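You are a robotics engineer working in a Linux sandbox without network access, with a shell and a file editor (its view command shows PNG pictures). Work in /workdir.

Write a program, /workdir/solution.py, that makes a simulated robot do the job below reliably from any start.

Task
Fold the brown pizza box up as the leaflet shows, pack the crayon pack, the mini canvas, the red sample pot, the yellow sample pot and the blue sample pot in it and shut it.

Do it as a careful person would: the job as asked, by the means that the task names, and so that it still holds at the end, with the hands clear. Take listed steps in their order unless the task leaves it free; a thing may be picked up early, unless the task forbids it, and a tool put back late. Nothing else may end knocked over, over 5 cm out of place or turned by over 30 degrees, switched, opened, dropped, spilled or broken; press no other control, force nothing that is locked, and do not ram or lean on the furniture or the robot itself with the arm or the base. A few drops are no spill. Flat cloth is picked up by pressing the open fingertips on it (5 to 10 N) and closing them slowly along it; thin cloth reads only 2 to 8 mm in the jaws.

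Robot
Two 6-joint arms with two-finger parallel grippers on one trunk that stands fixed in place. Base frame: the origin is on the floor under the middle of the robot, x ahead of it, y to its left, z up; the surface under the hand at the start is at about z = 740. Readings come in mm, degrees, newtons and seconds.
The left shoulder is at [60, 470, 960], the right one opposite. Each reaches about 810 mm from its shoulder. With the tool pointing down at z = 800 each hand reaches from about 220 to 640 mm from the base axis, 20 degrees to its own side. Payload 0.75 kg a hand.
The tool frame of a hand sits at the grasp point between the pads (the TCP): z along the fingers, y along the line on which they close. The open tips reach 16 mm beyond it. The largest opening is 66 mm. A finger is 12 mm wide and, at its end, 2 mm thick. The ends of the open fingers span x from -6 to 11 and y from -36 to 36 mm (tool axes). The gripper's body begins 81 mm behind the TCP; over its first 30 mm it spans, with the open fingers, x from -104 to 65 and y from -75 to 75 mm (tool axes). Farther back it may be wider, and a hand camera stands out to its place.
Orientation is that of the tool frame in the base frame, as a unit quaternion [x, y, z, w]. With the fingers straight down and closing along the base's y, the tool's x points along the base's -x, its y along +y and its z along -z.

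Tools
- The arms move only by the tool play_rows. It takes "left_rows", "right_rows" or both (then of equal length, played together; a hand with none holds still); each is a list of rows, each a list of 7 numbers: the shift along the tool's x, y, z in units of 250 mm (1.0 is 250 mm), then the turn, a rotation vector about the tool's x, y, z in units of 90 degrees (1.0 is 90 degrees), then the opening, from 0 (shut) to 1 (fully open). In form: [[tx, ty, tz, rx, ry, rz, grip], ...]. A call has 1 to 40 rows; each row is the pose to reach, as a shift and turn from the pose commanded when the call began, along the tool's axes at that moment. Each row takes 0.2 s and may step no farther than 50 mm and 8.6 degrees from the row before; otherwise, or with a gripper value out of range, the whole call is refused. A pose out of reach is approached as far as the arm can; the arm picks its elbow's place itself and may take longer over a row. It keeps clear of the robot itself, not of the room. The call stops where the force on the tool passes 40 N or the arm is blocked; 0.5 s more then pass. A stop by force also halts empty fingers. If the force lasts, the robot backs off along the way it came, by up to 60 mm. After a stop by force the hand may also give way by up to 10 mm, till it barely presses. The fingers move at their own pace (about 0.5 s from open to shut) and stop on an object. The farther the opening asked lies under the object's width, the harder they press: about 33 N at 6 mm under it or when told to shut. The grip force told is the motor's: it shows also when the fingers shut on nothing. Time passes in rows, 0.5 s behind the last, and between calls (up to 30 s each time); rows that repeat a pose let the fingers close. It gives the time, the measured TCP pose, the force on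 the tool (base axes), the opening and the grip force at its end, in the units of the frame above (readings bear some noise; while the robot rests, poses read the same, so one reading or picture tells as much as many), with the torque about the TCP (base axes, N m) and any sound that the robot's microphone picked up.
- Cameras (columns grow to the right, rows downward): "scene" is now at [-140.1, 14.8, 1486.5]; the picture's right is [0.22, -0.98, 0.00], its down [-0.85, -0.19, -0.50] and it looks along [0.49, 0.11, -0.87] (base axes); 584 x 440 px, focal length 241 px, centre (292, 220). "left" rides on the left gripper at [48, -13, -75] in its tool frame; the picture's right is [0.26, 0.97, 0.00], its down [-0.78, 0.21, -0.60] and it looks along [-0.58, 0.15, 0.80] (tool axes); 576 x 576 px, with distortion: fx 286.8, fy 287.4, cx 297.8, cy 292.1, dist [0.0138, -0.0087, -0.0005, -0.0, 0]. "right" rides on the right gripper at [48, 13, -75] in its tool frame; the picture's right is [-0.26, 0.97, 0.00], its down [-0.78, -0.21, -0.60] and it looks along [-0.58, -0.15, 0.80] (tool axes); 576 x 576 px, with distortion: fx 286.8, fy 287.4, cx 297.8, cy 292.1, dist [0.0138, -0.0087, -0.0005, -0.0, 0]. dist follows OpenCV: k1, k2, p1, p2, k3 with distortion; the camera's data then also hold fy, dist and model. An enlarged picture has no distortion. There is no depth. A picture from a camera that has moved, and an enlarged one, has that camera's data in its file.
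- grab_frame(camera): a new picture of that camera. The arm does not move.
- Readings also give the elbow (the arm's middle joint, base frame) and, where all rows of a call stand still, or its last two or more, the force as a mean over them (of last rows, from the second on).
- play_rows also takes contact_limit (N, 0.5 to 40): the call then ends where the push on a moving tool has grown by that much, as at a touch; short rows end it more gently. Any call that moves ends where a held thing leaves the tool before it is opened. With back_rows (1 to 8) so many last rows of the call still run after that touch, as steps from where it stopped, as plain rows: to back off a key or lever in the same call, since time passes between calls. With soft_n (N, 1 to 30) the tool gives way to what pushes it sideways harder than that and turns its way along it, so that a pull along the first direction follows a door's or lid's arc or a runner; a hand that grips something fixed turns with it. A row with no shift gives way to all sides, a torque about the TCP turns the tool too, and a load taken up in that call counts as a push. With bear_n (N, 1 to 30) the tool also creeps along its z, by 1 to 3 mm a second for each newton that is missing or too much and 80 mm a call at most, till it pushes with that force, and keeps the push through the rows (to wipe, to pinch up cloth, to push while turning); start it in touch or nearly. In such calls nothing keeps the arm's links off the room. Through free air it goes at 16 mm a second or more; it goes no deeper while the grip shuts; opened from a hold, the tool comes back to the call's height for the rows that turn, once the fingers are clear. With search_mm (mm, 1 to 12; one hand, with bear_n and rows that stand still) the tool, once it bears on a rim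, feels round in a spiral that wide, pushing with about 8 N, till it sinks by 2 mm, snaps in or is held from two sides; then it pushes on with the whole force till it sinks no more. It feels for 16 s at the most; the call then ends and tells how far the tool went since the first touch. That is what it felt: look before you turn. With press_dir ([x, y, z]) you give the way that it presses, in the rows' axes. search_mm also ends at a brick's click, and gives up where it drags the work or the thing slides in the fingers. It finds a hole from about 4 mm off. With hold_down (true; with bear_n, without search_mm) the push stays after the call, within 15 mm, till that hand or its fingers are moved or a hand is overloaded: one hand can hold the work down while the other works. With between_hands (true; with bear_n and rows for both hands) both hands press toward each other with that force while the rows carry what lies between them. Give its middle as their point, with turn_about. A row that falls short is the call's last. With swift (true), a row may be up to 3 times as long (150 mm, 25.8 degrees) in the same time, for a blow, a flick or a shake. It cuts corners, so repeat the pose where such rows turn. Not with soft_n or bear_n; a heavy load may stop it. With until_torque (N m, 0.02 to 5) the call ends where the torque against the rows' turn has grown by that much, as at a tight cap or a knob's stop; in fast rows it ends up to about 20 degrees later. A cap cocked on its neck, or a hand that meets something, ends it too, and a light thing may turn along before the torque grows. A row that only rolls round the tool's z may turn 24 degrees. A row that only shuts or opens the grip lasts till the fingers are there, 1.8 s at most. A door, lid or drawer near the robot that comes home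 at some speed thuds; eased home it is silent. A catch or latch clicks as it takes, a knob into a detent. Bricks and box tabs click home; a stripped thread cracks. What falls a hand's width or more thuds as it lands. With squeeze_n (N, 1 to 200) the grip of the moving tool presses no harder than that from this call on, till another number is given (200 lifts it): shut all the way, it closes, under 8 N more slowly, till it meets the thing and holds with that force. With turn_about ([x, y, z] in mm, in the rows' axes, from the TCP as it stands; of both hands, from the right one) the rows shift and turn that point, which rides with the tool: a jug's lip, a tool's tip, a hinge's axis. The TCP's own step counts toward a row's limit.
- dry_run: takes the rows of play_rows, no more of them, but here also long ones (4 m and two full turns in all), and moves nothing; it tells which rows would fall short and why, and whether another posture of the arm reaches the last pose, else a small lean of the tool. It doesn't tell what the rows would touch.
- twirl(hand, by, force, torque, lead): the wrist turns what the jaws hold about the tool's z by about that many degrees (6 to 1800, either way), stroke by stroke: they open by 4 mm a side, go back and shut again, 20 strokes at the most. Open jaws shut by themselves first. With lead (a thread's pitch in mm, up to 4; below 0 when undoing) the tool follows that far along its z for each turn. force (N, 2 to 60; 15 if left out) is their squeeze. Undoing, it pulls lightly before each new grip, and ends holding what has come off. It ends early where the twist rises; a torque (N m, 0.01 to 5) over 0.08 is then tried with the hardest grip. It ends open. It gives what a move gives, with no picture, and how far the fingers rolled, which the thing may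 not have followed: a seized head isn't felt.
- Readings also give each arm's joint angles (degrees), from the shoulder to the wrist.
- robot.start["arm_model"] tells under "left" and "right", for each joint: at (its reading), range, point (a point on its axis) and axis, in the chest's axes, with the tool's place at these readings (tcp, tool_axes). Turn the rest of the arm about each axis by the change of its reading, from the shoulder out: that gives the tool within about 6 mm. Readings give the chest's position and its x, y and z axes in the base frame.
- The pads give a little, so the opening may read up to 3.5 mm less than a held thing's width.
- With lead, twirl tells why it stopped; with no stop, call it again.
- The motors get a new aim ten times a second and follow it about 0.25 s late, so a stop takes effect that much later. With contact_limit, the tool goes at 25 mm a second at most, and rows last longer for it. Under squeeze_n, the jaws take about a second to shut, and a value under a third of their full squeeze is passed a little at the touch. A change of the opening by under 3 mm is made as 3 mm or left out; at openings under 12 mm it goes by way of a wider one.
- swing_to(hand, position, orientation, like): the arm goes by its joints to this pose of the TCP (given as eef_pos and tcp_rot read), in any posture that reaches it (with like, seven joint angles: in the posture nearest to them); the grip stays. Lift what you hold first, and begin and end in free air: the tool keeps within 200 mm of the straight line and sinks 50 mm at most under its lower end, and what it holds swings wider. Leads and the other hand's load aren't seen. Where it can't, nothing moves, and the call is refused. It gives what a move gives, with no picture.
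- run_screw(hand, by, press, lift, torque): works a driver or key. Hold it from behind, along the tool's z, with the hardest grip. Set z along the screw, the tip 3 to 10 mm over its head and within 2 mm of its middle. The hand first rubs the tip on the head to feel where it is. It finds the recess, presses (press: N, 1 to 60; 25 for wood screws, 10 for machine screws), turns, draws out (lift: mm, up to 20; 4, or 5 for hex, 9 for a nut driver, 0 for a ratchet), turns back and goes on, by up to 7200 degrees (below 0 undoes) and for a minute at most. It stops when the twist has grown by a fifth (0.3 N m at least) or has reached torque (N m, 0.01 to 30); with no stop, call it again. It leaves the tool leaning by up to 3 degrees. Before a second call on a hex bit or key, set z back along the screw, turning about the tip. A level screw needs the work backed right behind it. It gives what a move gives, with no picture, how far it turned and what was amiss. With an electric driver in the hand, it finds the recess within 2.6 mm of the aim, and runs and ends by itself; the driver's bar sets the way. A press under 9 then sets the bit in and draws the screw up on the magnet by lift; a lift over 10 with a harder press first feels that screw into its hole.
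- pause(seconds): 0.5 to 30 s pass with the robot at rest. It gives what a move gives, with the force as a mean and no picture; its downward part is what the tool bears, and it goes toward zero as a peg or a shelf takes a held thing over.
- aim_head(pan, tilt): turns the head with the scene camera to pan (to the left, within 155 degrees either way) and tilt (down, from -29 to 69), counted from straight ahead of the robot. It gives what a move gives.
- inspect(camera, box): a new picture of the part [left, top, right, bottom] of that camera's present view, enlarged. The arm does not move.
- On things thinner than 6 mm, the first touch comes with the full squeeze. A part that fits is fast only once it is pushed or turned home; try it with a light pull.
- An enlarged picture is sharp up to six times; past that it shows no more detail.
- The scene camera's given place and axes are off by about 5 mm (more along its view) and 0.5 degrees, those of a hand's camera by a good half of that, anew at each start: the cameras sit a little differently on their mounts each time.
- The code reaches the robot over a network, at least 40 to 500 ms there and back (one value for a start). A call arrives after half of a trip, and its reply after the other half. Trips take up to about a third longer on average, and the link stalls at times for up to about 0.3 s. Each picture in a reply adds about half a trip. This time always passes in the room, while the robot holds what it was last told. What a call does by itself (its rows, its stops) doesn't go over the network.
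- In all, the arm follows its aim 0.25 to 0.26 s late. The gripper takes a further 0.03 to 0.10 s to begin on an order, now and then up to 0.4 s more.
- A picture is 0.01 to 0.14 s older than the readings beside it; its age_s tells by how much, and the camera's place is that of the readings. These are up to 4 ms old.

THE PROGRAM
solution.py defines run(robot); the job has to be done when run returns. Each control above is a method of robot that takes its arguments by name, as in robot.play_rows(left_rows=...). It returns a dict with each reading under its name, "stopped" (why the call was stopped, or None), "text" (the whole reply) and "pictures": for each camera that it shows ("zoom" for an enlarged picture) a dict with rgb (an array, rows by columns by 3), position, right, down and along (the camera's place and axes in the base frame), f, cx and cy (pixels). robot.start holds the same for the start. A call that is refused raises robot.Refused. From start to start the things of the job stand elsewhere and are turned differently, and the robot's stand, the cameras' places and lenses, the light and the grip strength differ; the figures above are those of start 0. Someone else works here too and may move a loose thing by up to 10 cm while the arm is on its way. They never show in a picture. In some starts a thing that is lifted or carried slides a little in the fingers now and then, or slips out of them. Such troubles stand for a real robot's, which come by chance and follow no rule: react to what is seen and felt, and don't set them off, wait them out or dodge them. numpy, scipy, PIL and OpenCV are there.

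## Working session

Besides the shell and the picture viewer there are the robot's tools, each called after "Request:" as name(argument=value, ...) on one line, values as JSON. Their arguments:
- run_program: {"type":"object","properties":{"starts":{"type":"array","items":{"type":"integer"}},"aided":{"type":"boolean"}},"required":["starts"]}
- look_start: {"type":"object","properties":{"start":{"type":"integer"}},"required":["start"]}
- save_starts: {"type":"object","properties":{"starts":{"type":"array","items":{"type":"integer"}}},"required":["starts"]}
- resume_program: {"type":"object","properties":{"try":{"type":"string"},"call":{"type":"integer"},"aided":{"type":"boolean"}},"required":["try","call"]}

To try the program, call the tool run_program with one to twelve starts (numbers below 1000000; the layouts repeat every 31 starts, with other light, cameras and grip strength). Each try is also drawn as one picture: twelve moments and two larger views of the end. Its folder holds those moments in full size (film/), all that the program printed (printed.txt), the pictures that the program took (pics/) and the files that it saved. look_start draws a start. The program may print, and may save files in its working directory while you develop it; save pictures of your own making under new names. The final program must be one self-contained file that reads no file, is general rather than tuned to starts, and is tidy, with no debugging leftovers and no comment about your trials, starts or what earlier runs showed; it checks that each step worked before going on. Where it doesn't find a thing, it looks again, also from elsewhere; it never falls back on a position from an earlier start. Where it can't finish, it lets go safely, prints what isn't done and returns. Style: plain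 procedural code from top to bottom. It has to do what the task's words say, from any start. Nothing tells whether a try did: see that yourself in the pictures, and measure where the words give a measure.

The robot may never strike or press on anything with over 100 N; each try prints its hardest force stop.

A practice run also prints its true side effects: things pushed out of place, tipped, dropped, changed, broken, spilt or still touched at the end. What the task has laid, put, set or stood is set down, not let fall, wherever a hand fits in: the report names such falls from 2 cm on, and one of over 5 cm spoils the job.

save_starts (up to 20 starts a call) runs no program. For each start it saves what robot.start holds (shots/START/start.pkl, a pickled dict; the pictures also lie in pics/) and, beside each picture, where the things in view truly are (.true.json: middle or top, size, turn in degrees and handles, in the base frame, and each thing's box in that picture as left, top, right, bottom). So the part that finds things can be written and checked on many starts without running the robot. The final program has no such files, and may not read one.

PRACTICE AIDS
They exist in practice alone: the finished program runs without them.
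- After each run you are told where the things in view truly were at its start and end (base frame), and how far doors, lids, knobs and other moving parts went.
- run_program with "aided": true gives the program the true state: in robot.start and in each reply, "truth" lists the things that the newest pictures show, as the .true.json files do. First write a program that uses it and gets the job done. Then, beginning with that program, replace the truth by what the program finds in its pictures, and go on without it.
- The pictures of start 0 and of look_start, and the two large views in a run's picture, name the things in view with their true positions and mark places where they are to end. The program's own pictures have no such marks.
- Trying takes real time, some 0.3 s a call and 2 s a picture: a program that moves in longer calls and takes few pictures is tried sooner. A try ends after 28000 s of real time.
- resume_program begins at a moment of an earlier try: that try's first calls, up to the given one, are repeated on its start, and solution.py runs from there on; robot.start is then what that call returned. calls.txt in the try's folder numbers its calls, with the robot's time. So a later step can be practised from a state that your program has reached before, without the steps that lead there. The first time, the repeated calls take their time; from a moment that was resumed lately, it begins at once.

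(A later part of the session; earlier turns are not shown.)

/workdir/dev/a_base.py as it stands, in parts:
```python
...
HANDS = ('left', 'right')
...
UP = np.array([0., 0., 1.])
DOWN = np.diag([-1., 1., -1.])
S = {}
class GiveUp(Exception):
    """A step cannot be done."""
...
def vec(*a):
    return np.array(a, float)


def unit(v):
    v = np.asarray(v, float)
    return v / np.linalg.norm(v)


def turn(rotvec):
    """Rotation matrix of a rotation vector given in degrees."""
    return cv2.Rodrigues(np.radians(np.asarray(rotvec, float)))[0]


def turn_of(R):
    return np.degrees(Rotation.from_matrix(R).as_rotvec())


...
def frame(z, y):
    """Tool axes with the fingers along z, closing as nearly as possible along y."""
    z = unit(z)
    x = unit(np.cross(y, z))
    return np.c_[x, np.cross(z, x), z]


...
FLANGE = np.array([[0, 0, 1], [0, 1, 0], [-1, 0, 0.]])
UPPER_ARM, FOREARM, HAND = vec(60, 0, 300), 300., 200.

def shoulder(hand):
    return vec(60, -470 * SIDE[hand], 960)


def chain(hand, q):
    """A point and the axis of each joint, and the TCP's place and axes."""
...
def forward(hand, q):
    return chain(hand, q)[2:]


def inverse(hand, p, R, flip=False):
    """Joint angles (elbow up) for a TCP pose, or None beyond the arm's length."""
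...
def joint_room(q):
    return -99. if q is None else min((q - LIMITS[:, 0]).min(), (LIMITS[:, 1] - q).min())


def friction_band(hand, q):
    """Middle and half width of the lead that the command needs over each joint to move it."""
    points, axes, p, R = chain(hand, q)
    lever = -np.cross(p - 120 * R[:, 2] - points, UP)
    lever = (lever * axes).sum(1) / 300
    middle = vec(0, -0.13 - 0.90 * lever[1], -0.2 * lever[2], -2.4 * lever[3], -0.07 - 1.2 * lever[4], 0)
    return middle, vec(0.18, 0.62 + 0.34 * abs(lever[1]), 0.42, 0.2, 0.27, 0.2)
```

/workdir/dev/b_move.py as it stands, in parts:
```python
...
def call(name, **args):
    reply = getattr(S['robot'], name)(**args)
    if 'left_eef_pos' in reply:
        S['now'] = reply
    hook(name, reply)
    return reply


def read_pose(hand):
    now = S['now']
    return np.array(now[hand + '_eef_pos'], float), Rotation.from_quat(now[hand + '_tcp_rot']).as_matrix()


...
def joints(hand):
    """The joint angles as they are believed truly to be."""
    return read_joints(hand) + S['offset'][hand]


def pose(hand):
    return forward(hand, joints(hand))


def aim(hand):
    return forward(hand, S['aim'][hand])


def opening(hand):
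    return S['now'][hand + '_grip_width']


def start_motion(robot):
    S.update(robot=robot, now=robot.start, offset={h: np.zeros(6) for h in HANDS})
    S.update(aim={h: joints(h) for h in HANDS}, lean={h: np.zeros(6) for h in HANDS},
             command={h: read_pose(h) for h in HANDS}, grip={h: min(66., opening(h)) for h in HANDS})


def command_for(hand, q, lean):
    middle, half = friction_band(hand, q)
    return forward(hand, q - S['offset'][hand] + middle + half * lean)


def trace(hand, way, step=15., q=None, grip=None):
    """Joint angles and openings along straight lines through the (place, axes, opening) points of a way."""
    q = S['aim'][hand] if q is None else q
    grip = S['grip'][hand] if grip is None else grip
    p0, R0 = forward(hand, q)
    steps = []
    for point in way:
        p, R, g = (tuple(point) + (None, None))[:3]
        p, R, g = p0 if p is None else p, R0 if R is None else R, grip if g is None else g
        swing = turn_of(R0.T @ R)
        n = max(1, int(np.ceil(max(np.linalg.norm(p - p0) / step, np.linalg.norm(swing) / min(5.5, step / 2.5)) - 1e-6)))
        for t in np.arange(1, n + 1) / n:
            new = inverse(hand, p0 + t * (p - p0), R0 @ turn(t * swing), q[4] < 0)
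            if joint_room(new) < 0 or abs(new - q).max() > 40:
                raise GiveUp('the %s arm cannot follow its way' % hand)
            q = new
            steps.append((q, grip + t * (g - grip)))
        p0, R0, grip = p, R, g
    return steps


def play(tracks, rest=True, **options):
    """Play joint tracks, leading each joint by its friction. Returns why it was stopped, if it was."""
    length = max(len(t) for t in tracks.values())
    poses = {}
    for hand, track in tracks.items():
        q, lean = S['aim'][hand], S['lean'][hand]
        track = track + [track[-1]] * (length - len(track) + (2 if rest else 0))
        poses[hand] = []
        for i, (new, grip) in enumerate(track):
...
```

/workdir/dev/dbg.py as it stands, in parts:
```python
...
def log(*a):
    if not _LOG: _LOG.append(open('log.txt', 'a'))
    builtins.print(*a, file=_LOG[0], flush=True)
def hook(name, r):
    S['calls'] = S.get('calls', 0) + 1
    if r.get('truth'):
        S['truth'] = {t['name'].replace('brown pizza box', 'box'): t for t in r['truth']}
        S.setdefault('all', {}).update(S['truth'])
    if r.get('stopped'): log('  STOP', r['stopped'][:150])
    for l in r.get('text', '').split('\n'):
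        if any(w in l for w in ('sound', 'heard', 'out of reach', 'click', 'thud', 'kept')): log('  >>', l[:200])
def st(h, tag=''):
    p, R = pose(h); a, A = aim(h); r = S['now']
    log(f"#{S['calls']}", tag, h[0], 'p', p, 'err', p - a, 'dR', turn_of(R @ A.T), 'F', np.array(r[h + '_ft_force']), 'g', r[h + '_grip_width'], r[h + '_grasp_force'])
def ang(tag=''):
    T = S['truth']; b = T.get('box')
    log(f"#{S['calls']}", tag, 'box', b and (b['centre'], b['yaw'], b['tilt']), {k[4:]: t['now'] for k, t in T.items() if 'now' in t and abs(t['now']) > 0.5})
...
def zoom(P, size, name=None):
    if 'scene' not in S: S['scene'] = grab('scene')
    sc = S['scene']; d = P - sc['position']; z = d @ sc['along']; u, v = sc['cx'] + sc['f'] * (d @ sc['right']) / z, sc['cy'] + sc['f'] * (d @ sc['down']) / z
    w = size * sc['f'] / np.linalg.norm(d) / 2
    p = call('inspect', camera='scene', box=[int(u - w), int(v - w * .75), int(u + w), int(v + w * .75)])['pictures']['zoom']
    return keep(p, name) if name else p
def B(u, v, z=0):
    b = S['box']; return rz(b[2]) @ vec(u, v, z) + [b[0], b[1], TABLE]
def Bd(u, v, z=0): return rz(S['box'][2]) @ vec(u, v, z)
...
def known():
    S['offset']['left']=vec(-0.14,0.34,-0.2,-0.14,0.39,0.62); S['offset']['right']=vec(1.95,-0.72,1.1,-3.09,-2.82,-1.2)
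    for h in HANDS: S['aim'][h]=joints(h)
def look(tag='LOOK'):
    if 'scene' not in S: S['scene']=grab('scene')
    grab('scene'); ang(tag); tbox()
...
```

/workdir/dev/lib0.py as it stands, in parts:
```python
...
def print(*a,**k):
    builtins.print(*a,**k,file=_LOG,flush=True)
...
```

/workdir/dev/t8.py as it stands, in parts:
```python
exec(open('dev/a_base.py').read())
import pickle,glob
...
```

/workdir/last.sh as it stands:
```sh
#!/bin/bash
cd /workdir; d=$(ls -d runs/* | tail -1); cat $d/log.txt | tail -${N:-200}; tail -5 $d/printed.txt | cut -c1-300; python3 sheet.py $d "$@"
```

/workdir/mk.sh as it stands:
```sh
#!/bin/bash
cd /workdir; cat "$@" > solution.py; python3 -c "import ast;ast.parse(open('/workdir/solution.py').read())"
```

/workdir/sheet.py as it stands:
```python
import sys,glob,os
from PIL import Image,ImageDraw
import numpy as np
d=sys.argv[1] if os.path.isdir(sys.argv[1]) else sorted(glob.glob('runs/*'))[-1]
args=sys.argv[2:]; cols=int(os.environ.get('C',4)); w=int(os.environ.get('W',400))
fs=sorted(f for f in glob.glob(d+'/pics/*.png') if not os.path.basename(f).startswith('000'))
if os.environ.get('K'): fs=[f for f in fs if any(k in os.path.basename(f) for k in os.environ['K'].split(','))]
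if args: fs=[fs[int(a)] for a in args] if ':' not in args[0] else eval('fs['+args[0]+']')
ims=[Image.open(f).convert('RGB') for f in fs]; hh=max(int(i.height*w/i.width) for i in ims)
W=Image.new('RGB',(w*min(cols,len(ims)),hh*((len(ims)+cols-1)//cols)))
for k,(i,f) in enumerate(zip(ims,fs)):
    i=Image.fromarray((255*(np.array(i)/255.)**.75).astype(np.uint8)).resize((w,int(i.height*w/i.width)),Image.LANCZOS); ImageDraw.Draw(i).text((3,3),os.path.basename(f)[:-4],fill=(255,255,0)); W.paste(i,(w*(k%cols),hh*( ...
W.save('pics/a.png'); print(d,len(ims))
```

```bash
cd /workdir && python3 - <<'EOF'
s=open('dev/b_move.py').read()
a=s.index('def start_motion')
s=s[:a]+'''def start_motion(robot):
    S.update(robot=robot, now=robot.start, offset={h: np.zeros(6) for h in HANDS})
    S.update(aim={h: joints(h) for h in HANDS}, lean={h: np.zeros(6) for h in HANDS},
             push={h: np.zeros(3) for h in HANDS}, command={h: read_pose(h) for h in HANDS},
             grip={h: min(66., opening(h)) for h in HANDS})


def command_for(hand, q, lean, push=np.zeros(3)):
    """The pose to command so that the joints stand at q while the fingertips exert the push."""
    middle, half = friction_band(hand, q)
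    points, axes, p, R = chain(hand, q)
    torque = (np.cross(p + 16 * R[:, 2] - points, push) * axes).sum(1) / 1000
    return forward(hand, q - S['offset'][hand] + middle + half * lean + torque / STIFFNESS)


def trace(hand, way, step=15.):
    """Joint angles, openings and pushes along straight lines through (place, axes, opening, push) points."""
    q, grip, push = S['aim'][hand], S['grip'][hand], S['push'][hand]
    p0, R0 = forward(hand, q)
    steps = []
    for point in way:
        p, R, g, f = [old if new is None else new
                      for old, new in zip((p0, R0, grip, np.zeros(3)), tuple(point) + (None,) * 3)]
        swing = turn_of(R0.T @ R)
        n = max(1, int(np.ceil(max(np.linalg.norm(p - p0) / step, np.linalg.norm(swing) / min(5.5, step / 2.5),
                                   np.linalg.norm(f - push) / 6) - 1e-6)))
        for t in np.arange(1, n + 1) / n:
            new = inverse(hand, p0 + t * (p - p0), R0 @ turn(t * swing), q[4] < 0)
            if joint_room(new) < 0 or abs(new - q).max() > 40:
                raise GiveUp('the %s arm cannot follow its way' % hand)
            q = new
            steps.append((q, grip + t * (g - grip), push + t * (f - push)))
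        p0, R0, grip, push = p, R, g, f
    return steps


def play(tracks, rest=True, **options):
    """Play joint tracks, leading each joint by its friction. Returns why it was stopped, if it was."""
    length = max(len(t) for t in tracks.values())
    poses = {}
    for hand, track in tracks.items():
        q, lean = S['aim'][hand], S['lean'][hand]
        track = track + [track[-1]] * (length - len(track) + (2 if rest else 0))
        poses[hand] = []
        for i, (new, grip, push) in enumerate(track):
            lean = np.clip(lean + (new - q) / 0.12, -1, 1) * (i < length + 1)
            q = new
            poses[hand].append(command_for(hand, q, lean, push) + (grip, q, lean, push))
    for first in range(0, len(poses[hand]), 40):
        args = {}
        for hand in tracks:
            p0, R0 = S['command'][hand]
            args[hand + '_rows'] = [np.r_[R0.T @ (p - p0) / 250, turn_of(R0.T @ R) / 90, np.clip(g / 66, 0, 1)].tolist()
                                    for p, R, g, *_ in poses[hand][first:first + 40]]
        reply = call('play_rows', **args, **options)
        for hand in tracks:
            p, R, S['grip'][hand], S['aim'][hand], S['lean'][hand], S['push'][hand] = poses[hand][first:first + 40][-1]
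            S['command'][hand] = p, R
            if reply['stopped']:
                S['command'][hand], S['aim'][hand] = read_pose(hand), joints(hand)
                S['lean'][hand], S['push'][hand] = np.zeros(6), np.zeros(3)
        if reply['stopped']:
            return reply['stopped']
    return None


def move(hand, *way, step=15., **options):
    return play({hand: trace(hand, way, step)}, **options)


def jump(hand, p, R, *_):
    """A free move by the joints, which also fixes the commanded pose anew."""
    q = inverse(hand, p, R)
    place, axes = command_for(hand, q, np.zeros(6))
    call('swing_to', hand=hand, position=place.tolist(), orientation=Rotation.from_matrix(axes).as_quat().tolist(),
         like=np.insert(q - S['offset'][hand], 2, 0).tolist())
    S['command'][hand], S['aim'][hand] = (place, axes), q
    S['lean'][hand], S['push'][hand] = np.zeros(6), np.zeros(3)
'''
open('dev/b_move.py','w').write(s)
s=open('dev/a_base.py').read()
s=s.replace("UPPER_ARM, FOREARM","STIFFNESS = vec(2.6, 3.5, 5.5, 1.3, 2.4, 1.0)\nUPPER_ARM, FOREARM",1)
open('dev/a_base.py','w').write(s)
EOF
cat > dev/f1.py <<'EOF'
sin=lambda a:np.sin(np.radians(a)); cos=lambda a:np.cos(np.radians(a))
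def tip(p,R,side=0,g=0,push=None):
    """TCP pose and opening that put one fingertip at p."""
    return p-R@vec(3,side*g/2,16),R,g,push
def away(h,p): return unit((p-shoulder(h))*[1,1,0])
def pin(h,c,tilt=30,force=18,toward=None):
    r=away(h,c) if toward is None else toward
    R=frame(sin(tilt)*r-cos(tilt)*UP,r*(1 if h=='right' else -1))
    jump(h,*tip(c+70*UP,R)); move(h,tip(c+12*UP,R),tip(c-1*UP,R),tip(c-1*UP,R,push=-force*UP),step=8,squeeze_n=200); st(h,'pin')
def unpin(h):
    p,R=pose(h); move(h,(p+2*UP,R),(p+70*UP,R),step=12)
def drag(h,goal,at=(0,30)):
    c=B(*at); pin(h,c,0,12); p,R=aim(h)
    d=vec(goal[0]-S['box'][0],goal[1]-S['box'][1],0)
    move(h,(p+d*1.04,R,0,-12*UP+4*unit(d)),step=8); unpin(h); look()
def plough(h,H,n,L,s,lean=8,top=155,N=5):
    R=turn(np.cross(UP,n)*-lean)@frame(-UP,s*n)
    def at(x,z,f=None): return tip(H+x*n+z*UP,R,-s,66,f)
    def arc(a,r,f=None): return at(-r*cos(a),r*sin(a),f)
    jump(h,*at(-L-8,40)); move(h,at(-L-8,10),at(-L-8,-2,-2*UP),step=6); st(h,'down')
    move(h,at(-L,-2,-2*UP+n),at(-L+2,-2,-2*UP+N*n),step=3); st(h,'edge'); ang()
    for a in(10,25,45):
        move(h,arc(a,L-2,N*(cos(a)*n-sin(a)*UP)),step=4); st(h,f'arc{a}'); ang()
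    for x,z in((-20,33),(0,33),(15,28),(-32*cos(top),32*sin(top)+2)):
        move(h,at(x,z),step=6); st(h,f'{x,z}'); ang()
    move(h,at(15,28),at(-20,40),at(-25,65),step=10); look()
EOF
cat > dev/e7.py <<'EOF'
def run(robot):
    start_motion(robot); hook('',robot.start); known(); look()
    h='left'
    drag(h,(392,105))
    jump(h,vec(400,250,900),DOWN)
    pin('right',B(0,-75)); look()
    plough(h,B(91,30),Bd(-1,0),51.3,1)
    zoom(B(0,0,20),450)
    plough(h,B(-91,30),Bd(1,0),51.3,-1,top=145)
    zoom(B(0,0,20),450)
EOF
./mk.sh dev/a_base.py dev/b_move.py dev/dbg.py dev/f1.py dev/e7.py
```

```text
(no output)
```

Request:
resume_program(try="runs/014_start1", call=7, aided=true)

```text
start 1: the program crashed; ended at 29 s after 12 calls; force stops 0; side effects: kit box is still touched; picture: runs/017_start1/film.png
truly, at the start (base frame, mm): brown pizza box middle [380.0, 59.0, 741.0], turned -8.0 degrees; crayon pack middle [418.0, -220.0, 748.0], turned -6.0 degrees; brown pizza box inside top [380.0, 60.0, 742.0], turned -8.0 degrees; mini canvas middle [317.0, -277.0, 748.0], turned -21.0 degrees; red sample pot middle [566.0, -125.0, 749.0], turned -114.0 degrees; yellow sample pot middle [537.0, -236.0, 749.0], turned -144.0 degrees; blue sample pot middle [608.0, -263.0, 749.0], turned -45.0 degrees; brown pizza box front wall middle [362.0, -61.0, 741.0], turned to -0.0 degrees (shut 90.0, open 0.0); brown pizza box left side middle [264.0, 76.0, 741.0], turned to -0.0 degrees (shut 90.0, open 0.0); brown pizza box wall top middle [358.0, -89.0, 741.0], turned to -0.0 degrees (shut 90.0, open 0.0); brown pizza box left front ear middle [246.0, -44.0, 741.0], turned to -0.0 degrees (shut 90.0, open 0.0); brown pizza box right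 side middle [495.0, 42.0, 741.0], turned to 0.0 degrees (shut 90.0, open 0.0); brown pizza box inner wall middle [354.0, -116.0, 741.0], turned to -0.0 degrees (shut 90.0, open 0.0); brown pizza box back wall middle [397.0, 178.0, 741.0], turned to -0.0 degrees (shut 90.0, open 0.0); brown pizza box right front ear middle [477.0, -78.0, 741.0], turned to -0.0 degrees (shut 90.0, open 0.0); brown pizza box left back ear middle [282.0, 195.0, 741.0], turned to 0.0 degrees (shut 90.0, open 0.0)
truly, at the end (base frame, mm): brown pizza box middle [392.0, 106.0, 741.0], turned -9.0 degrees; crayon pack middle [418.0, -220.0, 748.0], turned -6.0 degrees; brown pizza box inside top [393.0, 107.0, 742.0], turned -9.0 degrees; mini canvas middle [317.0, -277.0, 748.0], turned -21.0 degrees; red sample pot middle [566.0, -125.0, 749.0], turned -114.0 degrees; yellow sample pot middle [537.0, -236.0, 749.0], turned -144.0 degrees; blue sample pot middle [608.0, -263.0, 749.0], turned -45.0 degrees; brown pizza box front wall middle [373.0, -13.0, 741.0], turned to 0.1 degrees (shut 90.0, open 0.0); brown pizza box wall top middle [369.0, -41.0, 741.0], turned to 0.0 degrees (shut 90.0, open 0.0); brown pizza box right side middle [508.0, 87.0, 741.0], turned to 0.3 degrees (shut 90.0, open 0.0); brown pizza box inner wall middle [364.0, -69.0, 741.0], turned to 0.0 degrees (shut 90.0, open 0.0); brown pizza box right back ear middle [527.0, 206.0, 741.0], turned to 0.3 degrees (shut 90.0, open 0.0); brown pizza box left front ear middle [258.0, 4.0, 741.0], turned to 0.2 degrees (shut 90.0, open 0.0); brown pizza box right front ear middle [488.0, -33.0, 741.0], turned to 0.3 degrees (shut 90.0, open 0.0); brown pizza box left side middle [277.0, 124.0, 741.0], turned to 0.3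 degrees (shut 90.0, open 0.0); brown pizza box back wall middle [411.0, 225.0, 741.0], turned to 0.0 degrees (shut 90.0, open 0.0)
truly, parts that move: brown pizza box front wall turns from 90 (shut) to 0 (open) degrees: -0 at the start, -0 to 0.1 on the way, 0.1 at the end; brown pizza box left side turns from 90 (shut) to 0 (open) degrees: -0 at the start, -0 to 0.3 on the way, 0.3 at the end; brown pizza box wall top turns from 90 (shut) to 0 (open) degrees: -0 at the start, -0 to -0 on the way, 0 at the end; brown pizza box left front ear turns from 90 (shut) to 0 (open) degrees: -0 at the start, -0 to 0.2 on the way, 0.2 at the end; brown pizza box right side turns from 90 (shut) to 0 (open) degrees: 0 at the start, 0 to 0.3 on the way, 0.3 at the end; brown pizza box inner wall turns from 90 (shut) to 0 (open) degrees: -0 at the start, -0 to -0 on the way, 0 at the end; brown pizza box back wall turns from 90 (shut) to 0 (open) degrees: -0 at the start, -0 to 0.1 on the way, 0 at the end; brown pizza box right front ear turns from 90 (shut) to 0 (open) degrees: -0 at the start, -0 to 0.3 on the way, 0.3 at the end
Traceback (most recent call last):
  File "solution.py", line 324, in run
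    plough(h,B(91,30),Bd(-1,0),51.3,1)
    ~~~~~~^^^^^^^^^^^^^^^^^^^^^^^^^^^^
  File "solution.py", line 311, in plough
    jump(h,*at(-L-8,40)); move(h,at(-L-8,10),at(-L-8,-2,-2*UP),step=6); st(h,'down')
                          ~~~~^^^^^^^^^^^^^^^^^^^^^^^^^^^^^^^^^^^^^^^^
  File "solution.py", line 235, in move
    return play({hand: trace(hand, way, step)}, **options)
                       ~~~~~^^^^^^^^^^^^^^^^^
  File "solution.py", line 197, in trace
    raise GiveUp('the %s arm cannot follow its way' % hand)
<run_path>.GiveUp: the left arm cannot follow its way
```

```bash
cd /workdir && K=zoom W=600 ./last.sh
```

```text
#3 LOOK box ([372.0, 116.0, 741.0], -9.0, 0) {}
#5 pin l p [378.  147.4 755.3] err [-0.8 -0.4  0.3] dR [0.  0.2 0.1] F [-0.3  0.4 12.4] g 0.0 26.5
#8 LOOK box ([391.0, 104.0, 741.0], -9.0, 0) {}
#11 pin r p [379.9  22.  756.9] err [2.4 0.4 4. ] dR [ 0.6 -0.2 -0.2] F [ 1.3  1.5 22.6] g 0.0 26.0
#12 LOOK box ([392.0, 106.0, 741.0], -9.0, 0) {}
    return play({hand: trace(hand, way, step)}, **options)
                       ~~~~~^^^^^^^^^^^^^^^^^
  File "solution.py", line 197, in trace
    raise GiveUp('the %s arm cannot follow its way' % hand)
<run_path>.GiveUp: the left arm cannot follow its wayTraceback (most recent call last):
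  File "/workdir/sheet.py", line 9, in <module>
    ims=[Image.open(f).convert('RGB') for f in fs]; hh=max(int(i.height*w/i.width) for i in ims)
                                                       ~~~^^^^^^^^^^^^^^^^^^^^^^^^^^^^^^^^^^^^^^
ValueError: max() iterable argument is empty
```

```bash
cd /workdir && python3 - <<'EOF'
s=open('dev/f1.py').read()
s=s.replace("top=155,N=5):","top=155,N=5,skew=0):").replace("@frame(-UP,s*n)\n    def at(x,z","@frame(-UP*cos(skew)+Bd(0,-1)*sin(skew),s*n)\n    def at(x,z")
open('dev/f1.py','w').write(s)
EOF
cat > dev/dry.py <<'EOF'
# kinematic dry run of solution.py: python3 dev/dry.py x y yaw
import sys,numpy as np
G={}; exec(open('solution.py').read(),G); S=G['S']
box=np.array([float(a) for a in sys.argv[1:4]])
def play(tracks,rest=True,**o):
    for h,t in tracks.items():
        S['aim'][h],S['grip'][h],S['push'][h]=t[-1]
        m=min(G['joint_room'](q) for q,*_ in t); w=min(abs(q[4]) for q,*_ in t)
        if m<6 or w<12: print('tight',h,round(m,1),round(w,1),t[-1][0].round())
def jump(h,p,R,*_):
    q=G['inverse'](h,p,R); S['aim'][h]=q
    if G['joint_room'](q)<6: print('JUMP',h,p,q)
def start(r):
    S.update(offset={h:np.zeros(6) for h in G['HANDS']},aim={h:np.array([40,10,90,0,80,40.]) for h in G['HANDS']},grip={'left':66,'right':66},push={h:np.zeros(3) for h in G['HANDS']},box=box)
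nop=lambda *a,**k:None
G.update(play=play,jump=jump,start_motion=start,hook=nop,known=nop,look=nop,st=nop,ang=nop,zoom=nop,grab=nop,tbox=nop,log=nop,call=nop,pose=G['aim'],opening=lambda h:S['grip'][h],A=lambda n:88.)
class R: start=None
G['run'](R); print('dry ok')
EOF
cat > dev/e7.py <<'EOF'
def run(robot):
    start_motion(robot); hook('',robot.start); known(); look()
    h='left'
    jump(h,vec(400,250,900),DOWN)
    pin('right',B(0,-75)); look()
    plough(h,B(91,30),Bd(-1,0),51.3,1,skew=20)
    zoom(B(0,0,20),450)
    plough(h,B(-91,30),Bd(1,0),51.3,-1,top=145,skew=10,lean=4)
    zoom(B(0,0,20),450)
EOF
./mk.sh dev/a_base.py dev/b_move.py dev/dbg.py dev/f1.py dev/e7.py; python3 dev/dry.py 392 106 -9; cat runs/017*/calls.txt | tail -12
```

```text
dry ok
8 10.5 s grab_frame
9 10.6 s grab_frame
10 12.1 s swing_to
11 15.5 s play_rows
12 17.1 s play_rows
13 19.9 s play_rows
14 20.1 s grab_frame
15 21.6 s swing_to
16 23.5 s swing_to
17 27.1 s play_rows
18 27.1 s grab_frame
19 29.4 s swing_to
```

Request:
resume_program(try="runs/017_start1", call=14, aided=true)

```text
start 1: the program ran to its end; ended at 70 s after 32 calls; force stops 0; side effects: kit box is still touched; picture: runs/018_start1/film.png
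truly, at the start (base frame, mm): brown pizza box middle [380.0, 59.0, 741.0], turned -8.0 degrees; crayon pack middle [418.0, -220.0, 748.0], turned -6.0 degrees; brown pizza box inside top [380.0, 60.0, 742.0], turned -8.0 degrees; mini canvas middle [317.0, -277.0, 748.0], turned -21.0 degrees; red sample pot middle [566.0, -125.0, 749.0], turned -114.0 degrees; yellow sample pot middle [537.0, -236.0, 749.0], turned -144.0 degrees; blue sample pot middle [608.0, -263.0, 749.0], turned -45.0 degrees; brown pizza box front wall middle [362.0, -61.0, 741.0], turned to -0.0 degrees (shut 90.0, open 0.0); brown pizza box left side middle [264.0, 76.0, 741.0], turned to -0.0 degrees (shut 90.0, open 0.0); brown pizza box wall top middle [358.0, -89.0, 741.0], turned to -0.0 degrees (shut 90.0, open 0.0); brown pizza box left front ear middle [246.0, -44.0, 741.0], turned to -0.0 degrees (shut 90.0, open 0.0); brown pizza box right side middle [495.0, 42.0, 741.0], turned to 0.0 degrees (shut 90.0, open 0.0); brown pizza box inner wall middle [354.0, -116.0, 741.0], turned to -0.0 degrees (shut 90.0, open 0.0); brown pizza box back wall middle [397.0, 178.0, 741.0], turned to -0.0 degrees (shut 90.0, open 0.0); brown pizza box right front ear middle [477.0, -78.0, 741.0], turned to -0.0 degrees (shut 90.0, open 0.0); brown pizza box left back ear middle [282.0, 195.0, 741.0], turned to 0.0 degrees (shut 90.0, open 0.0)
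truly, at the end (base frame, mm): brown pizza box middle [390.0, 106.0, 741.0], turned -8.0 degrees; crayon pack middle [418.0, -220.0, 748.0], turned -6.0 degrees; brown pizza box inside top [391.0, 107.0, 742.0], turned -8.0 degrees; mini canvas middle [317.0, -277.0, 748.0], turned -21.0 degrees; red sample pot middle [566.0, -125.0, 749.0], turned -114.0 degrees; yellow sample pot middle [537.0, -236.0, 749.0], turned -144.0 degrees; blue sample pot middle [608.0, -263.0, 749.0], turned -45.0 degrees; brown pizza box front wall middle [373.0, -14.0, 741.0], turned to 0.1 degrees (shut 90.0, open 0.0); brown pizza box wall top middle [369.0, -42.0, 741.0], turned to -0.0 degrees (shut 90.0, open 0.0); brown pizza box inner wall middle [365.0, -70.0, 741.0], turned to -0.0 degrees (shut 90.0, open 0.0); brown pizza box left side middle [275.0, 122.0, 741.0], turned to 0.0 degrees (shut 90.0, open 0.0); brown pizza box left back ear middle [292.0, 241.0, 741.0], turned to 0.3 degrees (shut 90.0, open 0.0); brown pizza box left front ear middle [257.0, 2.0, 741.0], turned to 0.2 degrees (shut 90.0, open 0.0); brown pizza box right front ear middle [489.0, -31.0, 742.0], turned to 0.3 degrees (shut 90.0, open 0.0); brown pizza box right side middle [506.0, 89.0, 742.0], turned to 1.8 degrees (shut 90.0, open 0.0); brown pizza box back wall middle [408.0, 225.0, 741.0], turned to 0.0 degrees (shut 90.0, open 0.0)
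truly, parts that move: brown pizza box front wall turns from 90 (shut) to 0 (open) degrees: -0 at the start, -0 to 0.1 on the way, 0.1 at the end; brown pizza box left side turns from 90 (shut) to 0 (open) degrees: -0 at the start, -0 to 5.8 on the way, 0 at the end; brown pizza box wall top turns from 90 (shut) to 0 (open) degrees: -0 at the start, -0 to -0 on the way, -0 at the end; brown pizza box left front ear turns from 90 (shut) to 0 (open) degrees: -0 at the start, -0 to 0.2 on the way, 0.2 at the end; brown pizza box right side turns from 90 (shut) to 0 (open) degrees: 0 at the start, 0 to 7.9 on the way, 1.8 at the end; brown pizza box inner wall turns from 90 (shut) to 0 (open) degrees: -0 at the start, -0 to -0 on the way, -0 at the end; brown pizza box back wall turns from 90 (shut) to 0 (open) degrees: -0 at the start, -0 to 0.1 on the way, 0 at the end; brown pizza box right front ear turns from 90 (shut) to 0 (open) degrees: -0 at the start, -0 to 0.3 on the way, 0.3 at the end
```

```bash
cd /workdir && K=zoom W=600 ./last.sh
```

```text
#3 LOOK box ([391.0, 104.0, 741.0], -9.0, 0) {}
#6 pin r p [378.8  22.3 756.9] err [1.3 0.8 4. ] dR [ 0.4 -0.1 -0. ] F [ 1.4  0.8 22.6] g 0.0 25.6
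#7 LOOK box ([392.0, 105.0, 741.0], -9.0, 0) {}
#9 down l p [516.1 124.3 758.4] err [0.  0.2 1.9] dR [-0.1  0.1 -0.1] F [-5.1  1.9  1.7] g 65.4 0.1
#10 edge l p [507.4 126.3 757.3] err [1.2 0.6 0.8] dR [-0.3 -0.4 -0.2] F [ 4.4 -0.8  1.5] g 66.0 1.8
#10  box ([392.0, 106.0, 741.0], -9.0, 0) {}
#11 arc10 l p [505.3 128.  765. ] err [-0.2  2.2 -2. ] dR [0.1 0.1 0.1] F [-0.3  2.9 -1.1] g 66.0 1.6
#11  box ([390.0, 106.0, 741.0], -8.0, 0) {'right side': 7.9}
#12 arc25 l p [494.7 125.2 774.3] err [-6.9 -1.2 -5. ] dR [ 0.3  0.9 -0.6] F [-2.6  1.3 -0.7] g 65.4 0.1
#12  box ([389.0, 106.0, 741.0], -8.0, 0) {'right side': 1.7}
#13 arc45 l p [485.9 126.4 783.4] err [ -6.   -1.5 -10. ] dR [ 0.5  1.1 -0.5] F [ 4.3 -3.1 -0.5] g 65.4 0.0
#13  box ([389.0, 106.0, 741.0], -8.0, 0) {'right side': 1.7}
#14 (-20, 33) l p [476.9 130.  791.2] err [-0.4 -0.3 -0.2] dR [-0.2 -0.1 -0.2] F [-0.8  0.7 -0.9] g 65.4 0.3
#14  box ([389.0, 106.0, 741.0], -8.0, 0) {'right side': 1.7}
#15 (0, 33) l p [456.8 132.6 791.1] err [-0.7 -0.8 -0.4] dR [-0.2 -0.2 -0.1] F [-0.2  0.  -0.9] g 65.4 0.1
#15  box ([389.0, 106.0, 741.0], -8.0, 0) {'right side': 1.7}
#16 (15, 28) l p [441.7 135.  785.3] err [-1.  -0.8 -1.2] dR [-0.1  0.1 -0.2] F [-1.7 -0.2 -0.4] g 65.4 0.1
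#16  box ([389.0, 106.0, 741.0], -8.0, 0) {'right side': 1.7}
#17 (np.float64(29.001849185172798), np.float64(15.523784375702384)) l p [429.5 137.2 774.5] err [ 0.7 -0.7  0.5] dR [-0.1 -0.2  0. ] F [ 1.9 -0.7  1.1] g 65.4 0.0
#17  box ([389.0, 106.0, 741.0], -8.0, 0) {'right side': 1.7}
#19 LOOK box ([389.0, 106.0, 741.0], -8.0, 0) {'right side': 1.7}
#22 down l p [276.5 157.8 757.7] err [-0.2 -0.1  2.2] dR [-0.1 -0.2 -0.2] F [-2.4  3.8  1. ] g 65.4 0.0
#23 edge l p [284.2 156.8 756.5] err [-2.4  0.3  1. ] dR [ 0.2  0.4 -0.5] F [-6.   3.4  1.3] g 66.0 1.7
#23  box ([389.0, 106.0, 741.0], -8.0, 0) {'right side': 1.7}
#24 arc10 l p [286.5 157.5 761.6] err [-0.8  1.1 -4.5] dR [0.5 0.4 0.1] F [-5.8 -1.4 -2.2] g 66.0 2.1
#24  box ([390.0, 106.0, 741.0], -8.0, 0) {'left side': 5.8, 'right side': 1.7}
#25 arc25 l p [296.9 156.  780.3] err [5.7 0.2 1.9] dR [-0.4 -0.6  0.4] F [ 0.2  0.7 -1.3] g 65.4 0.1
#25  box ([390.0, 106.0, 741.0], -8.0, 0) {'right side': 1.7}
#26 arc45 l p [303.7 156.6 790.8] err [ 2.9  2.2 -1.6] dR [ 0.1 -0.3  0.3] F [ 0.2 -1.1 -0.8] g 65.4 0.1
#26  box ([390.0, 106.0, 741.0], -8.0, 0) {'right side': 1.7}
#27 (-20, 33) l p [314.9 151.8 791.9] err [-0.7 -0.6  1.4] dR [-0.2 -0.1  0. ] F [-0.1 -0.3  0.2] g 65.4 0.1
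#27  box ([390.0, 106.0, 741.0], -8.0, 0) {'right side': 1.7}
#28 (0, 33) l p [334.7 150.  789.8] err [-0.7  0.4 -0.7] dR [ 0.1 -0.  -0.2] F [ 0.   0.  -1.7] g 65.4 0.1
#28  box ([390.0, 106.0, 741.0], -8.0, 0) {'right side': 1.7}
#29 (15, 28) l p [350.4 146.7 786. ] err [ 0.2 -0.8  0.5] dR [-0.2  0.  -0.1] F [ 0.   0.6 -1.1] g 65.4 0.1
#29  box ([390.0, 106.0, 741.0], -8.0, 0) {'right side': 1.8}
#30 (np.float64(26.21286541724774), np.float64(20.35444596323347)) l p [361.9 145.8 779.4] err [ 0.5 -0.2  1.6] dR [-0.  -0.2  0.3] F [-0.6  1.3  0. ] g 65.4 0.1
#30  box ([390.0, 106.0, 741.0], -8.0, 0) {'right side': 1.8}
#32 LOOK box ([390.0, 106.0, 741.0], -8.0, 0) {'right side': 1.8}
runs/018_start1 2
```

```bash
cd /workdir && cat > dev/e9.py <<'EOF'
def lift(h,H,n,L,s,lean,N,skew,follow,step=4,down=2,top=30):
    ax=np.cross(UP,n); R0=turn(ax*-lean)@frame(-UP*cos(skew)+Bd(0,-1)*sin(skew),s*n)
    def at(x,z,f=None,a=0): return tip(H+x*n+z*UP,turn(ax*a*follow)@R0,-s,66,f)
    def arc(a,r,f=None): return at(-r*cos(a),r*sin(a),f,a)
    jump(h,*at(-L-8,30)); move(h,at(-L-8,10),at(-L-8,-1,-down*UP),step=6)
    move(h,at(-L,-1,-down*UP+n),at(-L,-1,-down*UP+N*n),step=3); st(h,'edge')
    out=[]
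    for a in(8,16,top):
        move(h,arc(a,L,N*(cos(a)*n-sin(a)*UP)+1.5*UP),step=step,rest=False); out.append(S['truth'][NAME]['now'])
    st(h,'top')
    move(h,at(-L-12,top*.8,None,top),at(-L-12,50)); out.append(S['truth'][NAME]['now'])
    log('LIFT',NAME,'lean',lean,'N',N,'skew',skew,'follow',follow,'down',down,out)
    if out[-1]>1:
        R=frame(-UP*cos(skew)+Bd(0,-1)*sin(skew),s*n); c=H-30*n
        move(h,tip(c+40*UP,R),tip(c,R),tip(c,R,push=-20*UP),tip(c+30*UP,R),step=8)
    look()
def run(robot):
    global NAME
    start_motion(robot); hook('',robot.start); known(); look()
    h='left'
    jump(h,vec(400,250,900),DOWN)
    pin('right',B(0,-75),force=20); look()
    NAME='box left side'
    for lean,N,skew,follow in((4,11,10,0),(4,11,10,.5),(4,11,0,0),(4,7,0,.5),(4,14,10,0)):
        lift(h,B(-91,30),Bd(1,0),51.3,-1,lean,N,skew,follow)
    NAME='box right side'
    for lean,N,skew,follow in((4,11,20,0),(4,11,20,.5),(12,11,25,0)):
        lift(h,B(91,30),Bd(-1,0),51.3,1,lean,N,skew,follow)
EOF
./mk.sh dev/a_base.py dev/b_move.py dev/dbg.py dev/f1.py dev/e9.py
```

```text
(no output)
```

Request:
resume_program(try="runs/017_start1", call=14, aided=true)

```text
start 1: the program ran to its end; ended at 142 s after 76 calls; force stops 0; side effects: kit box is still touched; picture: runs/019_start1/film.png
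truly, at the start (base frame, mm): brown pizza box middle [380.0, 59.0, 741.0], turned -8.0 degrees; crayon pack middle [418.0, -220.0, 748.0], turned -6.0 degrees; brown pizza box inside top [380.0, 60.0, 742.0], turned -8.0 degrees; mini canvas middle [317.0, -277.0, 748.0], turned -21.0 degrees; red sample pot middle [566.0, -125.0, 749.0], turned -114.0 degrees; yellow sample pot middle [537.0, -236.0, 749.0], turned -144.0 degrees; blue sample pot middle [608.0, -263.0, 749.0], turned -45.0 degrees; brown pizza box front wall middle [362.0, -61.0, 741.0], turned to -0.0 degrees (shut 90.0, open 0.0); brown pizza box left side middle [264.0, 76.0, 741.0], turned to -0.0 degrees (shut 90.0, open 0.0); brown pizza box wall top middle [358.0, -89.0, 741.0], turned to -0.0 degrees (shut 90.0, open 0.0); brown pizza box left front ear middle [246.0, -44.0, 741.0], turned to -0.0 degrees (shut 90.0, open 0.0); brown pizza box right side middle [495.0, 42.0, 741.0], turned to 0.0 degrees (shut 90.0, open 0.0); brown pizza box inner wall middle [354.0, -116.0, 741.0], turned to -0.0 degrees (shut 90.0, open 0.0); brown pizza box back wall middle [397.0, 178.0, 741.0], turned to -0.0 degrees (shut 90.0, open 0.0); brown pizza box right front ear middle [477.0, -78.0, 741.0], turned to -0.0 degrees (shut 90.0, open 0.0); brown pizza box left back ear middle [282.0, 195.0, 741.0], turned to 0.0 degrees (shut 90.0, open 0.0)
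truly, at the end (base frame, mm): brown pizza box middle [388.0, 108.0, 741.0], turned -8.0 degrees; crayon pack middle [418.0, -220.0, 748.0], turned -6.0 degrees; brown pizza box inside top [388.0, 109.0, 742.0], turned -8.0 degrees; mini canvas middle [317.0, -277.0, 748.0], turned -21.0 degrees; red sample pot middle [566.0, -125.0, 749.0], turned -114.0 degrees; yellow sample pot middle [537.0, -236.0, 749.0], turned -144.0 degrees; blue sample pot middle [608.0, -263.0, 749.0], turned -45.0 degrees; brown pizza box front wall middle [370.0, -12.0, 741.0], turned to 0.0 degrees (shut 90.0, open 0.0); brown pizza box right side middle [503.0, 91.0, 743.0], turned to 5.5 degrees (shut 90.0, open 0.0); brown pizza box wall top middle [366.0, -40.0, 741.0], turned to -0.0 degrees (shut 90.0, open 0.0); brown pizza box inner wall middle [362.0, -68.0, 741.0], turned to -0.0 degrees (shut 90.0, open 0.0); brown pizza box right back ear middle [520.0, 210.0, 744.0], turned to 0.7 degrees (shut 90.0, open 0.0); brown pizza box left front ear middle [255.0, 4.0, 745.0], turned to 0.7 degrees (shut 90.0, open 0.0); brown pizza box right front ear middle [486.0, -29.0, 744.0], turned to 0.2 degrees (shut 90.0, open 0.0); brown pizza box left side middle [272.0, 124.0, 745.0], turned to 8.9 degrees (shut 90.0, open 0.0); brown pizza box back wall middle [405.0, 227.0, 741.0], turned to 0.0 degrees (shut 90.0, open 0.0)
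truly, parts that move: brown pizza box front wall turns from 90 (shut) to 0 (open) degrees: -0 at the start, -0 to 0.1 on the way, 0 at the end; brown pizza box left side turns from 90 (shut) to 0 (open) degrees: -0 at the start, -0 to 40.5 on the way, 8.9 at the end; brown pizza box wall top turns from 90 (shut) to 0 (open) degrees: -0 at the start, -0 to -0 on the way, -0 at the end; brown pizza box left front ear turns from 90 (shut) to 0 (open) degrees: -0 at the start, -0 to 0.7 on the way, 0.7 at the end; brown pizza box right side turns from 90 (shut) to 0 (open) degrees: 0 at the start, 0 to 25.5 on the way, 5.5 at the end; brown pizza box inner wall turns from 90 (shut) to 0 (open) degrees: -0 at the start, -0 to -0 on the way, -0 at the end; brown pizza box back wall turns from 90 (shut) to 0 (open) degrees: -0 at the start, -0 to -0 on the way, 0 at the end; brown pizza box right front ear turns from 90 (shut) to 0 (open) degrees: -0 at the start, -0 to 0.3 on the way, 0.2 at the end
```

```bash
cd /workdir && cat $(ls -d runs/* | tail -1)/log.txt
```

```text
#3 LOOK box ([391.0, 104.0, 741.0], -9.0, 0) {}
#6 pin r p [380.   23.  757.6] err [2.5 1.5 4.8] dR [ 0.7 -0.4 -0.2] F [ 0.   0.6 24.8] g 0.0 25.9
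#7 LOOK box ([393.0, 107.0, 741.0], -9.0, 0) {}
#10 edge l p [291.2 160.4 756.2] err [ 1.7  0.9 -0.3] dR [0.1 0.4 0.1] F [-12.4   4.6   7.4] g 66.0 2.3
#13 top l p [305.8 159.2 785. ] err [9.5 0.7 1.9] dR [-0.8 -1.1  0.7] F [-0.4  1.2 -3.1] g 65.4 0.1
LIFT box left side lean 4 N 11 skew 10 follow 0 down 2 [1.0, 1.0, 1.0, 1.0]
#15 LOOK box ([395.0, 105.0, 741.0], -10.0, 0) {'left side': 1.0}
#18 edge l p [293.8 160.3 756.8] err [1.4 0.9 0.3] dR [ 0.2  0.  -0.3] F [-10.    7.2   5.8] g 66.0 1.8
#21 top l p [306.  159.9 771.1] err [ 3.4  2.3 -3.3] dR [ 0.3 -0.4 -0.2] F [-11.    5.9   2.4] g 66.0 1.8
LIFT box left side lean 4 N 11 skew 10 follow 0.5 down 2 [7.7, 15.4, 27.2, 7.5]
#24 LOOK box ([398.0, 104.0, 741.0], -11.0, 0) {'left side': 5.9, 'left front ear': 0.7}
#27 edge l p [298.2 158.8 756.1] err [ 2.4  1.3 -1.2] dR [ 0.1  0.1 -0.2] F [-9.7  2.7  7.5] g 66.0 0.4
#30 top l p [308.1 157.4 783.5] err [ 5.5  1.2 -0.4] dR [-0.2 -0.5  0.1] F [-2.5  0.6 -4.1] g 66.0 0.0
LIFT box left side lean 4 N 11 skew 0 follow 0 down 2 [17.6, 25.5, 38.0, 13.9]
#33 LOOK box ([399.0, 103.0, 741.0], -12.0, 0) {'left side': 8.3, 'left front ear': 0.7}
#36 edge l p [298.8 158.2 756.3] err [ 1.  -0.1 -0.9] dR [ 0.2  0.3 -0.1] F [-6.6  2.1  0.8] g 66.0 0.9
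#39 top l p [311.  156.6 773.6] err [ 3.   0.5 -1.4] dR [-0.2 -0.4  0.2] F [-6.4  3.8  0.2] g 66.0 0.8
LIFT box left side lean 4 N 7 skew 0 follow 0.5 down 2 [17.1, 27.0, 39.6, 15.3]
#42 LOOK box ([399.0, 103.0, 741.0], -12.0, 0) {'left side': 8.5, 'left front ear': 0.7}
#45 edge l p [303.  163.3 757.1] err [4.6 2.4 0.6] dR [-0.  -0.3 -0.2] F [-10.2   8.    1.6] g 66.0 1.6
#48 top l p [314.9 161.2 784.1] err [9.8 1.8 1. ] dR [-0.6 -1.   0.4] F [-3.2  1.1 -3.9] g 66.0 1.4
LIFT box left side lean 4 N 14 skew 10 follow 0 down 2 [18.3, 26.3, 40.5, 15.7]
#51 LOOK box ([402.0, 102.0, 741.0], -14.0, 0) {'left side': 8.8, 'left front ear': 0.7}
#54 edge l p [516.8 111.8 755.7] err [-1.6 -0.6  0.4] dR [ 0.1  0.1 -0.4] F [16.2 -4.1  4. ] g 66.0 0.1
#57 top l p [509.3 119.6 770.9] err [ -2.3   5.5 -11. ] dR [0.9 1.  0. ] F [11.6 -1.1 -3.4] g 66.0 0.1
LIFT box right side lean 4 N 11 skew 20 follow 0 down 2 [3.2, 9.9, 16.9, 1.0]
#59 LOOK box ([396.0, 105.0, 741.0], -11.0, 0) {'right side': 1.0, 'left front ear': 0.7, 'left side': 8.9}
#62 edge l p [511.5 121.9 755.2] err [-0.2  0.4 -0. ] dR [-0.1 -0.  -0.1] F [10.  -0.7  2.5] g 66.0 0.2
#65 top l p [500.1 127.5 765.8] err [-1.8  4.1 -7.4] dR [0.4 1.1 0.4] F [14.4 -2.2 -2.3] g 66.0 0.1
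LIFT box right side lean 4 N 11 skew 20 follow 0.5 down 2 [7.1, 11.0, 21.8, 4.2]
#68 LOOK box ([391.0, 106.0, 741.0], -10.0, 0) {'right side': 4.0, 'left front ear': 0.7, 'left side': 8.9}
#71 edge l p [507.7 124.6 759.7] err [-1.2 -0.7  0.9] dR [-0.1 -0.1 -0.3] F [6.9 1.2 1.6] g 66.0 0.4
#74 top l p [499.8 129.6 779.1] err [-2.4  3.1 -6.4] dR [ 0.6  0.7 -0.2] F [13.9 -2.3 -0.9] g 66.0 1.0
LIFT box right side lean 12 N 11 skew 25 follow 0 down 2 [12.4, 17.4, 25.5, 6.5]
#77 LOOK box ([388.0, 108.0, 741.0], -8.0, 0) {'right side': 5.5, 'right back ear': 0.7, 'left front ear': 0.7, 'left side': 8.9}
```

```bash
cd /workdir && cat > dev/e7.py <<'EOF'
def run(robot):
    start_motion(robot); hook('',robot.start); known(); look()
    h='left'
    jump(h,vec(400,250,900),DOWN)
    jump('right',aim('right')[0]+60*UP,aim('right')[1])
    pin('right',B(0,-75),force=20); look()
    plough(h,B(91,30),Bd(-1,0),51.3,1,skew=20,top=165,N=7,lean=4)
    zoom(B(0,0,20),450)
    plough(h,B(-91,30),Bd(1,0),51.3,-1,top=160,skew=10,lean=4,N=7)
    zoom(B(0,0,20),450)
EOF
sed -i 's/for x,z in((-20,33),(0,33),(15,28),(-32\*cos(top),32\*sin(top)+2)):/for x,z in((-20,36),(0,36),(18,30),(30,20),(-36*cos(top),36*sin(top)+2)):/; s/move(h,at(15,28),at(-20,40)/move(h,at(18,30),at(-20,40)/' dev/f1.py
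./mk.sh dev/a_base.py dev/b_move.py dev/dbg.py dev/f1.py dev/e7.py;  python3 dev/dry.py 388 108 -8; tail -2 runs/019*/calls.txt
```

```text
dry ok
89 141.9 s play_rows
90 141.9 s grab_frame
```

Request:
resume_program(try="runs/019_start1", call=90, aided=true)

```text
start 1: the program ran to its end; ended at 195 s after 35 calls; force stops 0; side effects: kit box is still touched; picture: runs/020_start1/film.png
truly, at the start (base frame, mm): brown pizza box middle [380.0, 59.0, 741.0], turned -8.0 degrees; crayon pack middle [418.0, -220.0, 748.0], turned -6.0 degrees; brown pizza box inside top [380.0, 60.0, 742.0], turned -8.0 degrees; mini canvas middle [317.0, -277.0, 748.0], turned -21.0 degrees; red sample pot middle [566.0, -125.0, 749.0], turned -114.0 degrees; yellow sample pot middle [537.0, -236.0, 749.0], turned -144.0 degrees; blue sample pot middle [608.0, -263.0, 749.0], turned -45.0 degrees; brown pizza box front wall middle [362.0, -61.0, 741.0], turned to -0.0 degrees (shut 90.0, open 0.0); brown pizza box left side middle [264.0, 76.0, 741.0], turned to -0.0 degrees (shut 90.0, open 0.0); brown pizza box wall top middle [358.0, -89.0, 741.0], turned to -0.0 degrees (shut 90.0, open 0.0); brown pizza box left front ear middle [246.0, -44.0, 741.0], turned to -0.0 degrees (shut 90.0, open 0.0); brown pizza box right side middle [495.0, 42.0, 741.0], turned to 0.0 degrees (shut 90.0, open 0.0); brown pizza box inner wall middle [354.0, -116.0, 741.0], turned to -0.0 degrees (shut 90.0, open 0.0); brown pizza box back wall middle [397.0, 178.0, 741.0], turned to -0.0 degrees (shut 90.0, open 0.0); brown pizza box right front ear middle [477.0, -78.0, 741.0], turned to -0.0 degrees (shut 90.0, open 0.0); brown pizza box left back ear middle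 [282.0, 195.0, 741.0], turned to 0.0 degrees (shut 90.0, open 0.0)
truly, at the end (base frame, mm): brown pizza box middle [386.0, 102.0, 741.0], turned -9.0 degrees; crayon pack middle [418.0, -220.0, 748.0], turned -6.0 degrees; brown pizza box inside top [386.0, 104.0, 742.0], turned -9.0 degrees; mini canvas middle [317.0, -277.0, 748.0], turned -21.0 degrees; red sample pot middle [566.0, -125.0, 749.0], turned -114.0 degrees; yellow sample pot middle [537.0, -236.0, 749.0], turned -144.0 degrees; blue sample pot middle [608.0, -263.0, 749.0], turned -45.0 degrees; brown pizza box front wall middle [368.0, -17.0, 741.0], turned to 0.0 degrees (shut 90.0, open 0.0); brown pizza box left side middle [291.0, 117.0, 767.0], turned to 79.0 degrees (shut 90.0, open 0.0); brown pizza box wall top middle [364.0, -45.0, 741.0], turned to -0.0 degrees (shut 90.0, open 0.0); brown pizza box left back ear middle [305.0, 236.0, 765.0], turned to -8.3 degrees (shut 90.0, open 0.0); brown pizza box inner wall middle [359.0, -73.0, 741.0], turned to -0.0 degrees (shut 90.0, open 0.0); brown pizza box right front ear middle [465.0, -32.0, 766.0], turned to -0.7 degrees (shut 90.0, open 0.0); brown pizza box left front ear middle [269.0, -3.0, 765.0], turned to -8.3 degrees (shut 90.0, open 0.0); brown pizza box right side middle [483.0, 88.0, 766.0], turned to 74.2 degrees (shut 90.0, open 0.0); brown pizza box back wall middle [403.0, 222.0, 741.0], turned to 0.1 degrees (shut 90.0, open 0.0)
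truly, parts that move: brown pizza box front wall turns from 90 (shut) to 0 (open) degrees: -0 at the start, -0 to 0.1 on the way, 0 at the end; brown pizza box left side turns from 90 (shut) to 0 (open) degrees: -0 at the start, -0 to 148.8 on the way, 79 at the end; brown pizza box wall top turns from 90 (shut) to 0 (open) degrees: -0 at the start, -0 to -0 on the way, -0 at the end; brown pizza box left front ear turns from 90 (shut) to 0 (open) degrees: -0 at the start, -24.9 to 0.7 on the way, -8.3 at the end; brown pizza box right side turns from 90 (shut) to 0 (open) degrees: 0 at the start, 0 to 140.9 on the way, 74.2 at the end; brown pizza box inner wall turns from 90 (shut) to 0 (open) degrees: -0 at the start, -0 to -0 on the way, -0 at the end; brown pizza box back wall turns from 90 (shut) to 0 (open) degrees: -0 at the start, -0 to 0.2 on the way, 0.1 at the end; brown pizza box right front ear turns from 90 (shut) to 0 (open) degrees: -0 at the start, -5.9 to 0.3 on the way, -0.7 at the end
```

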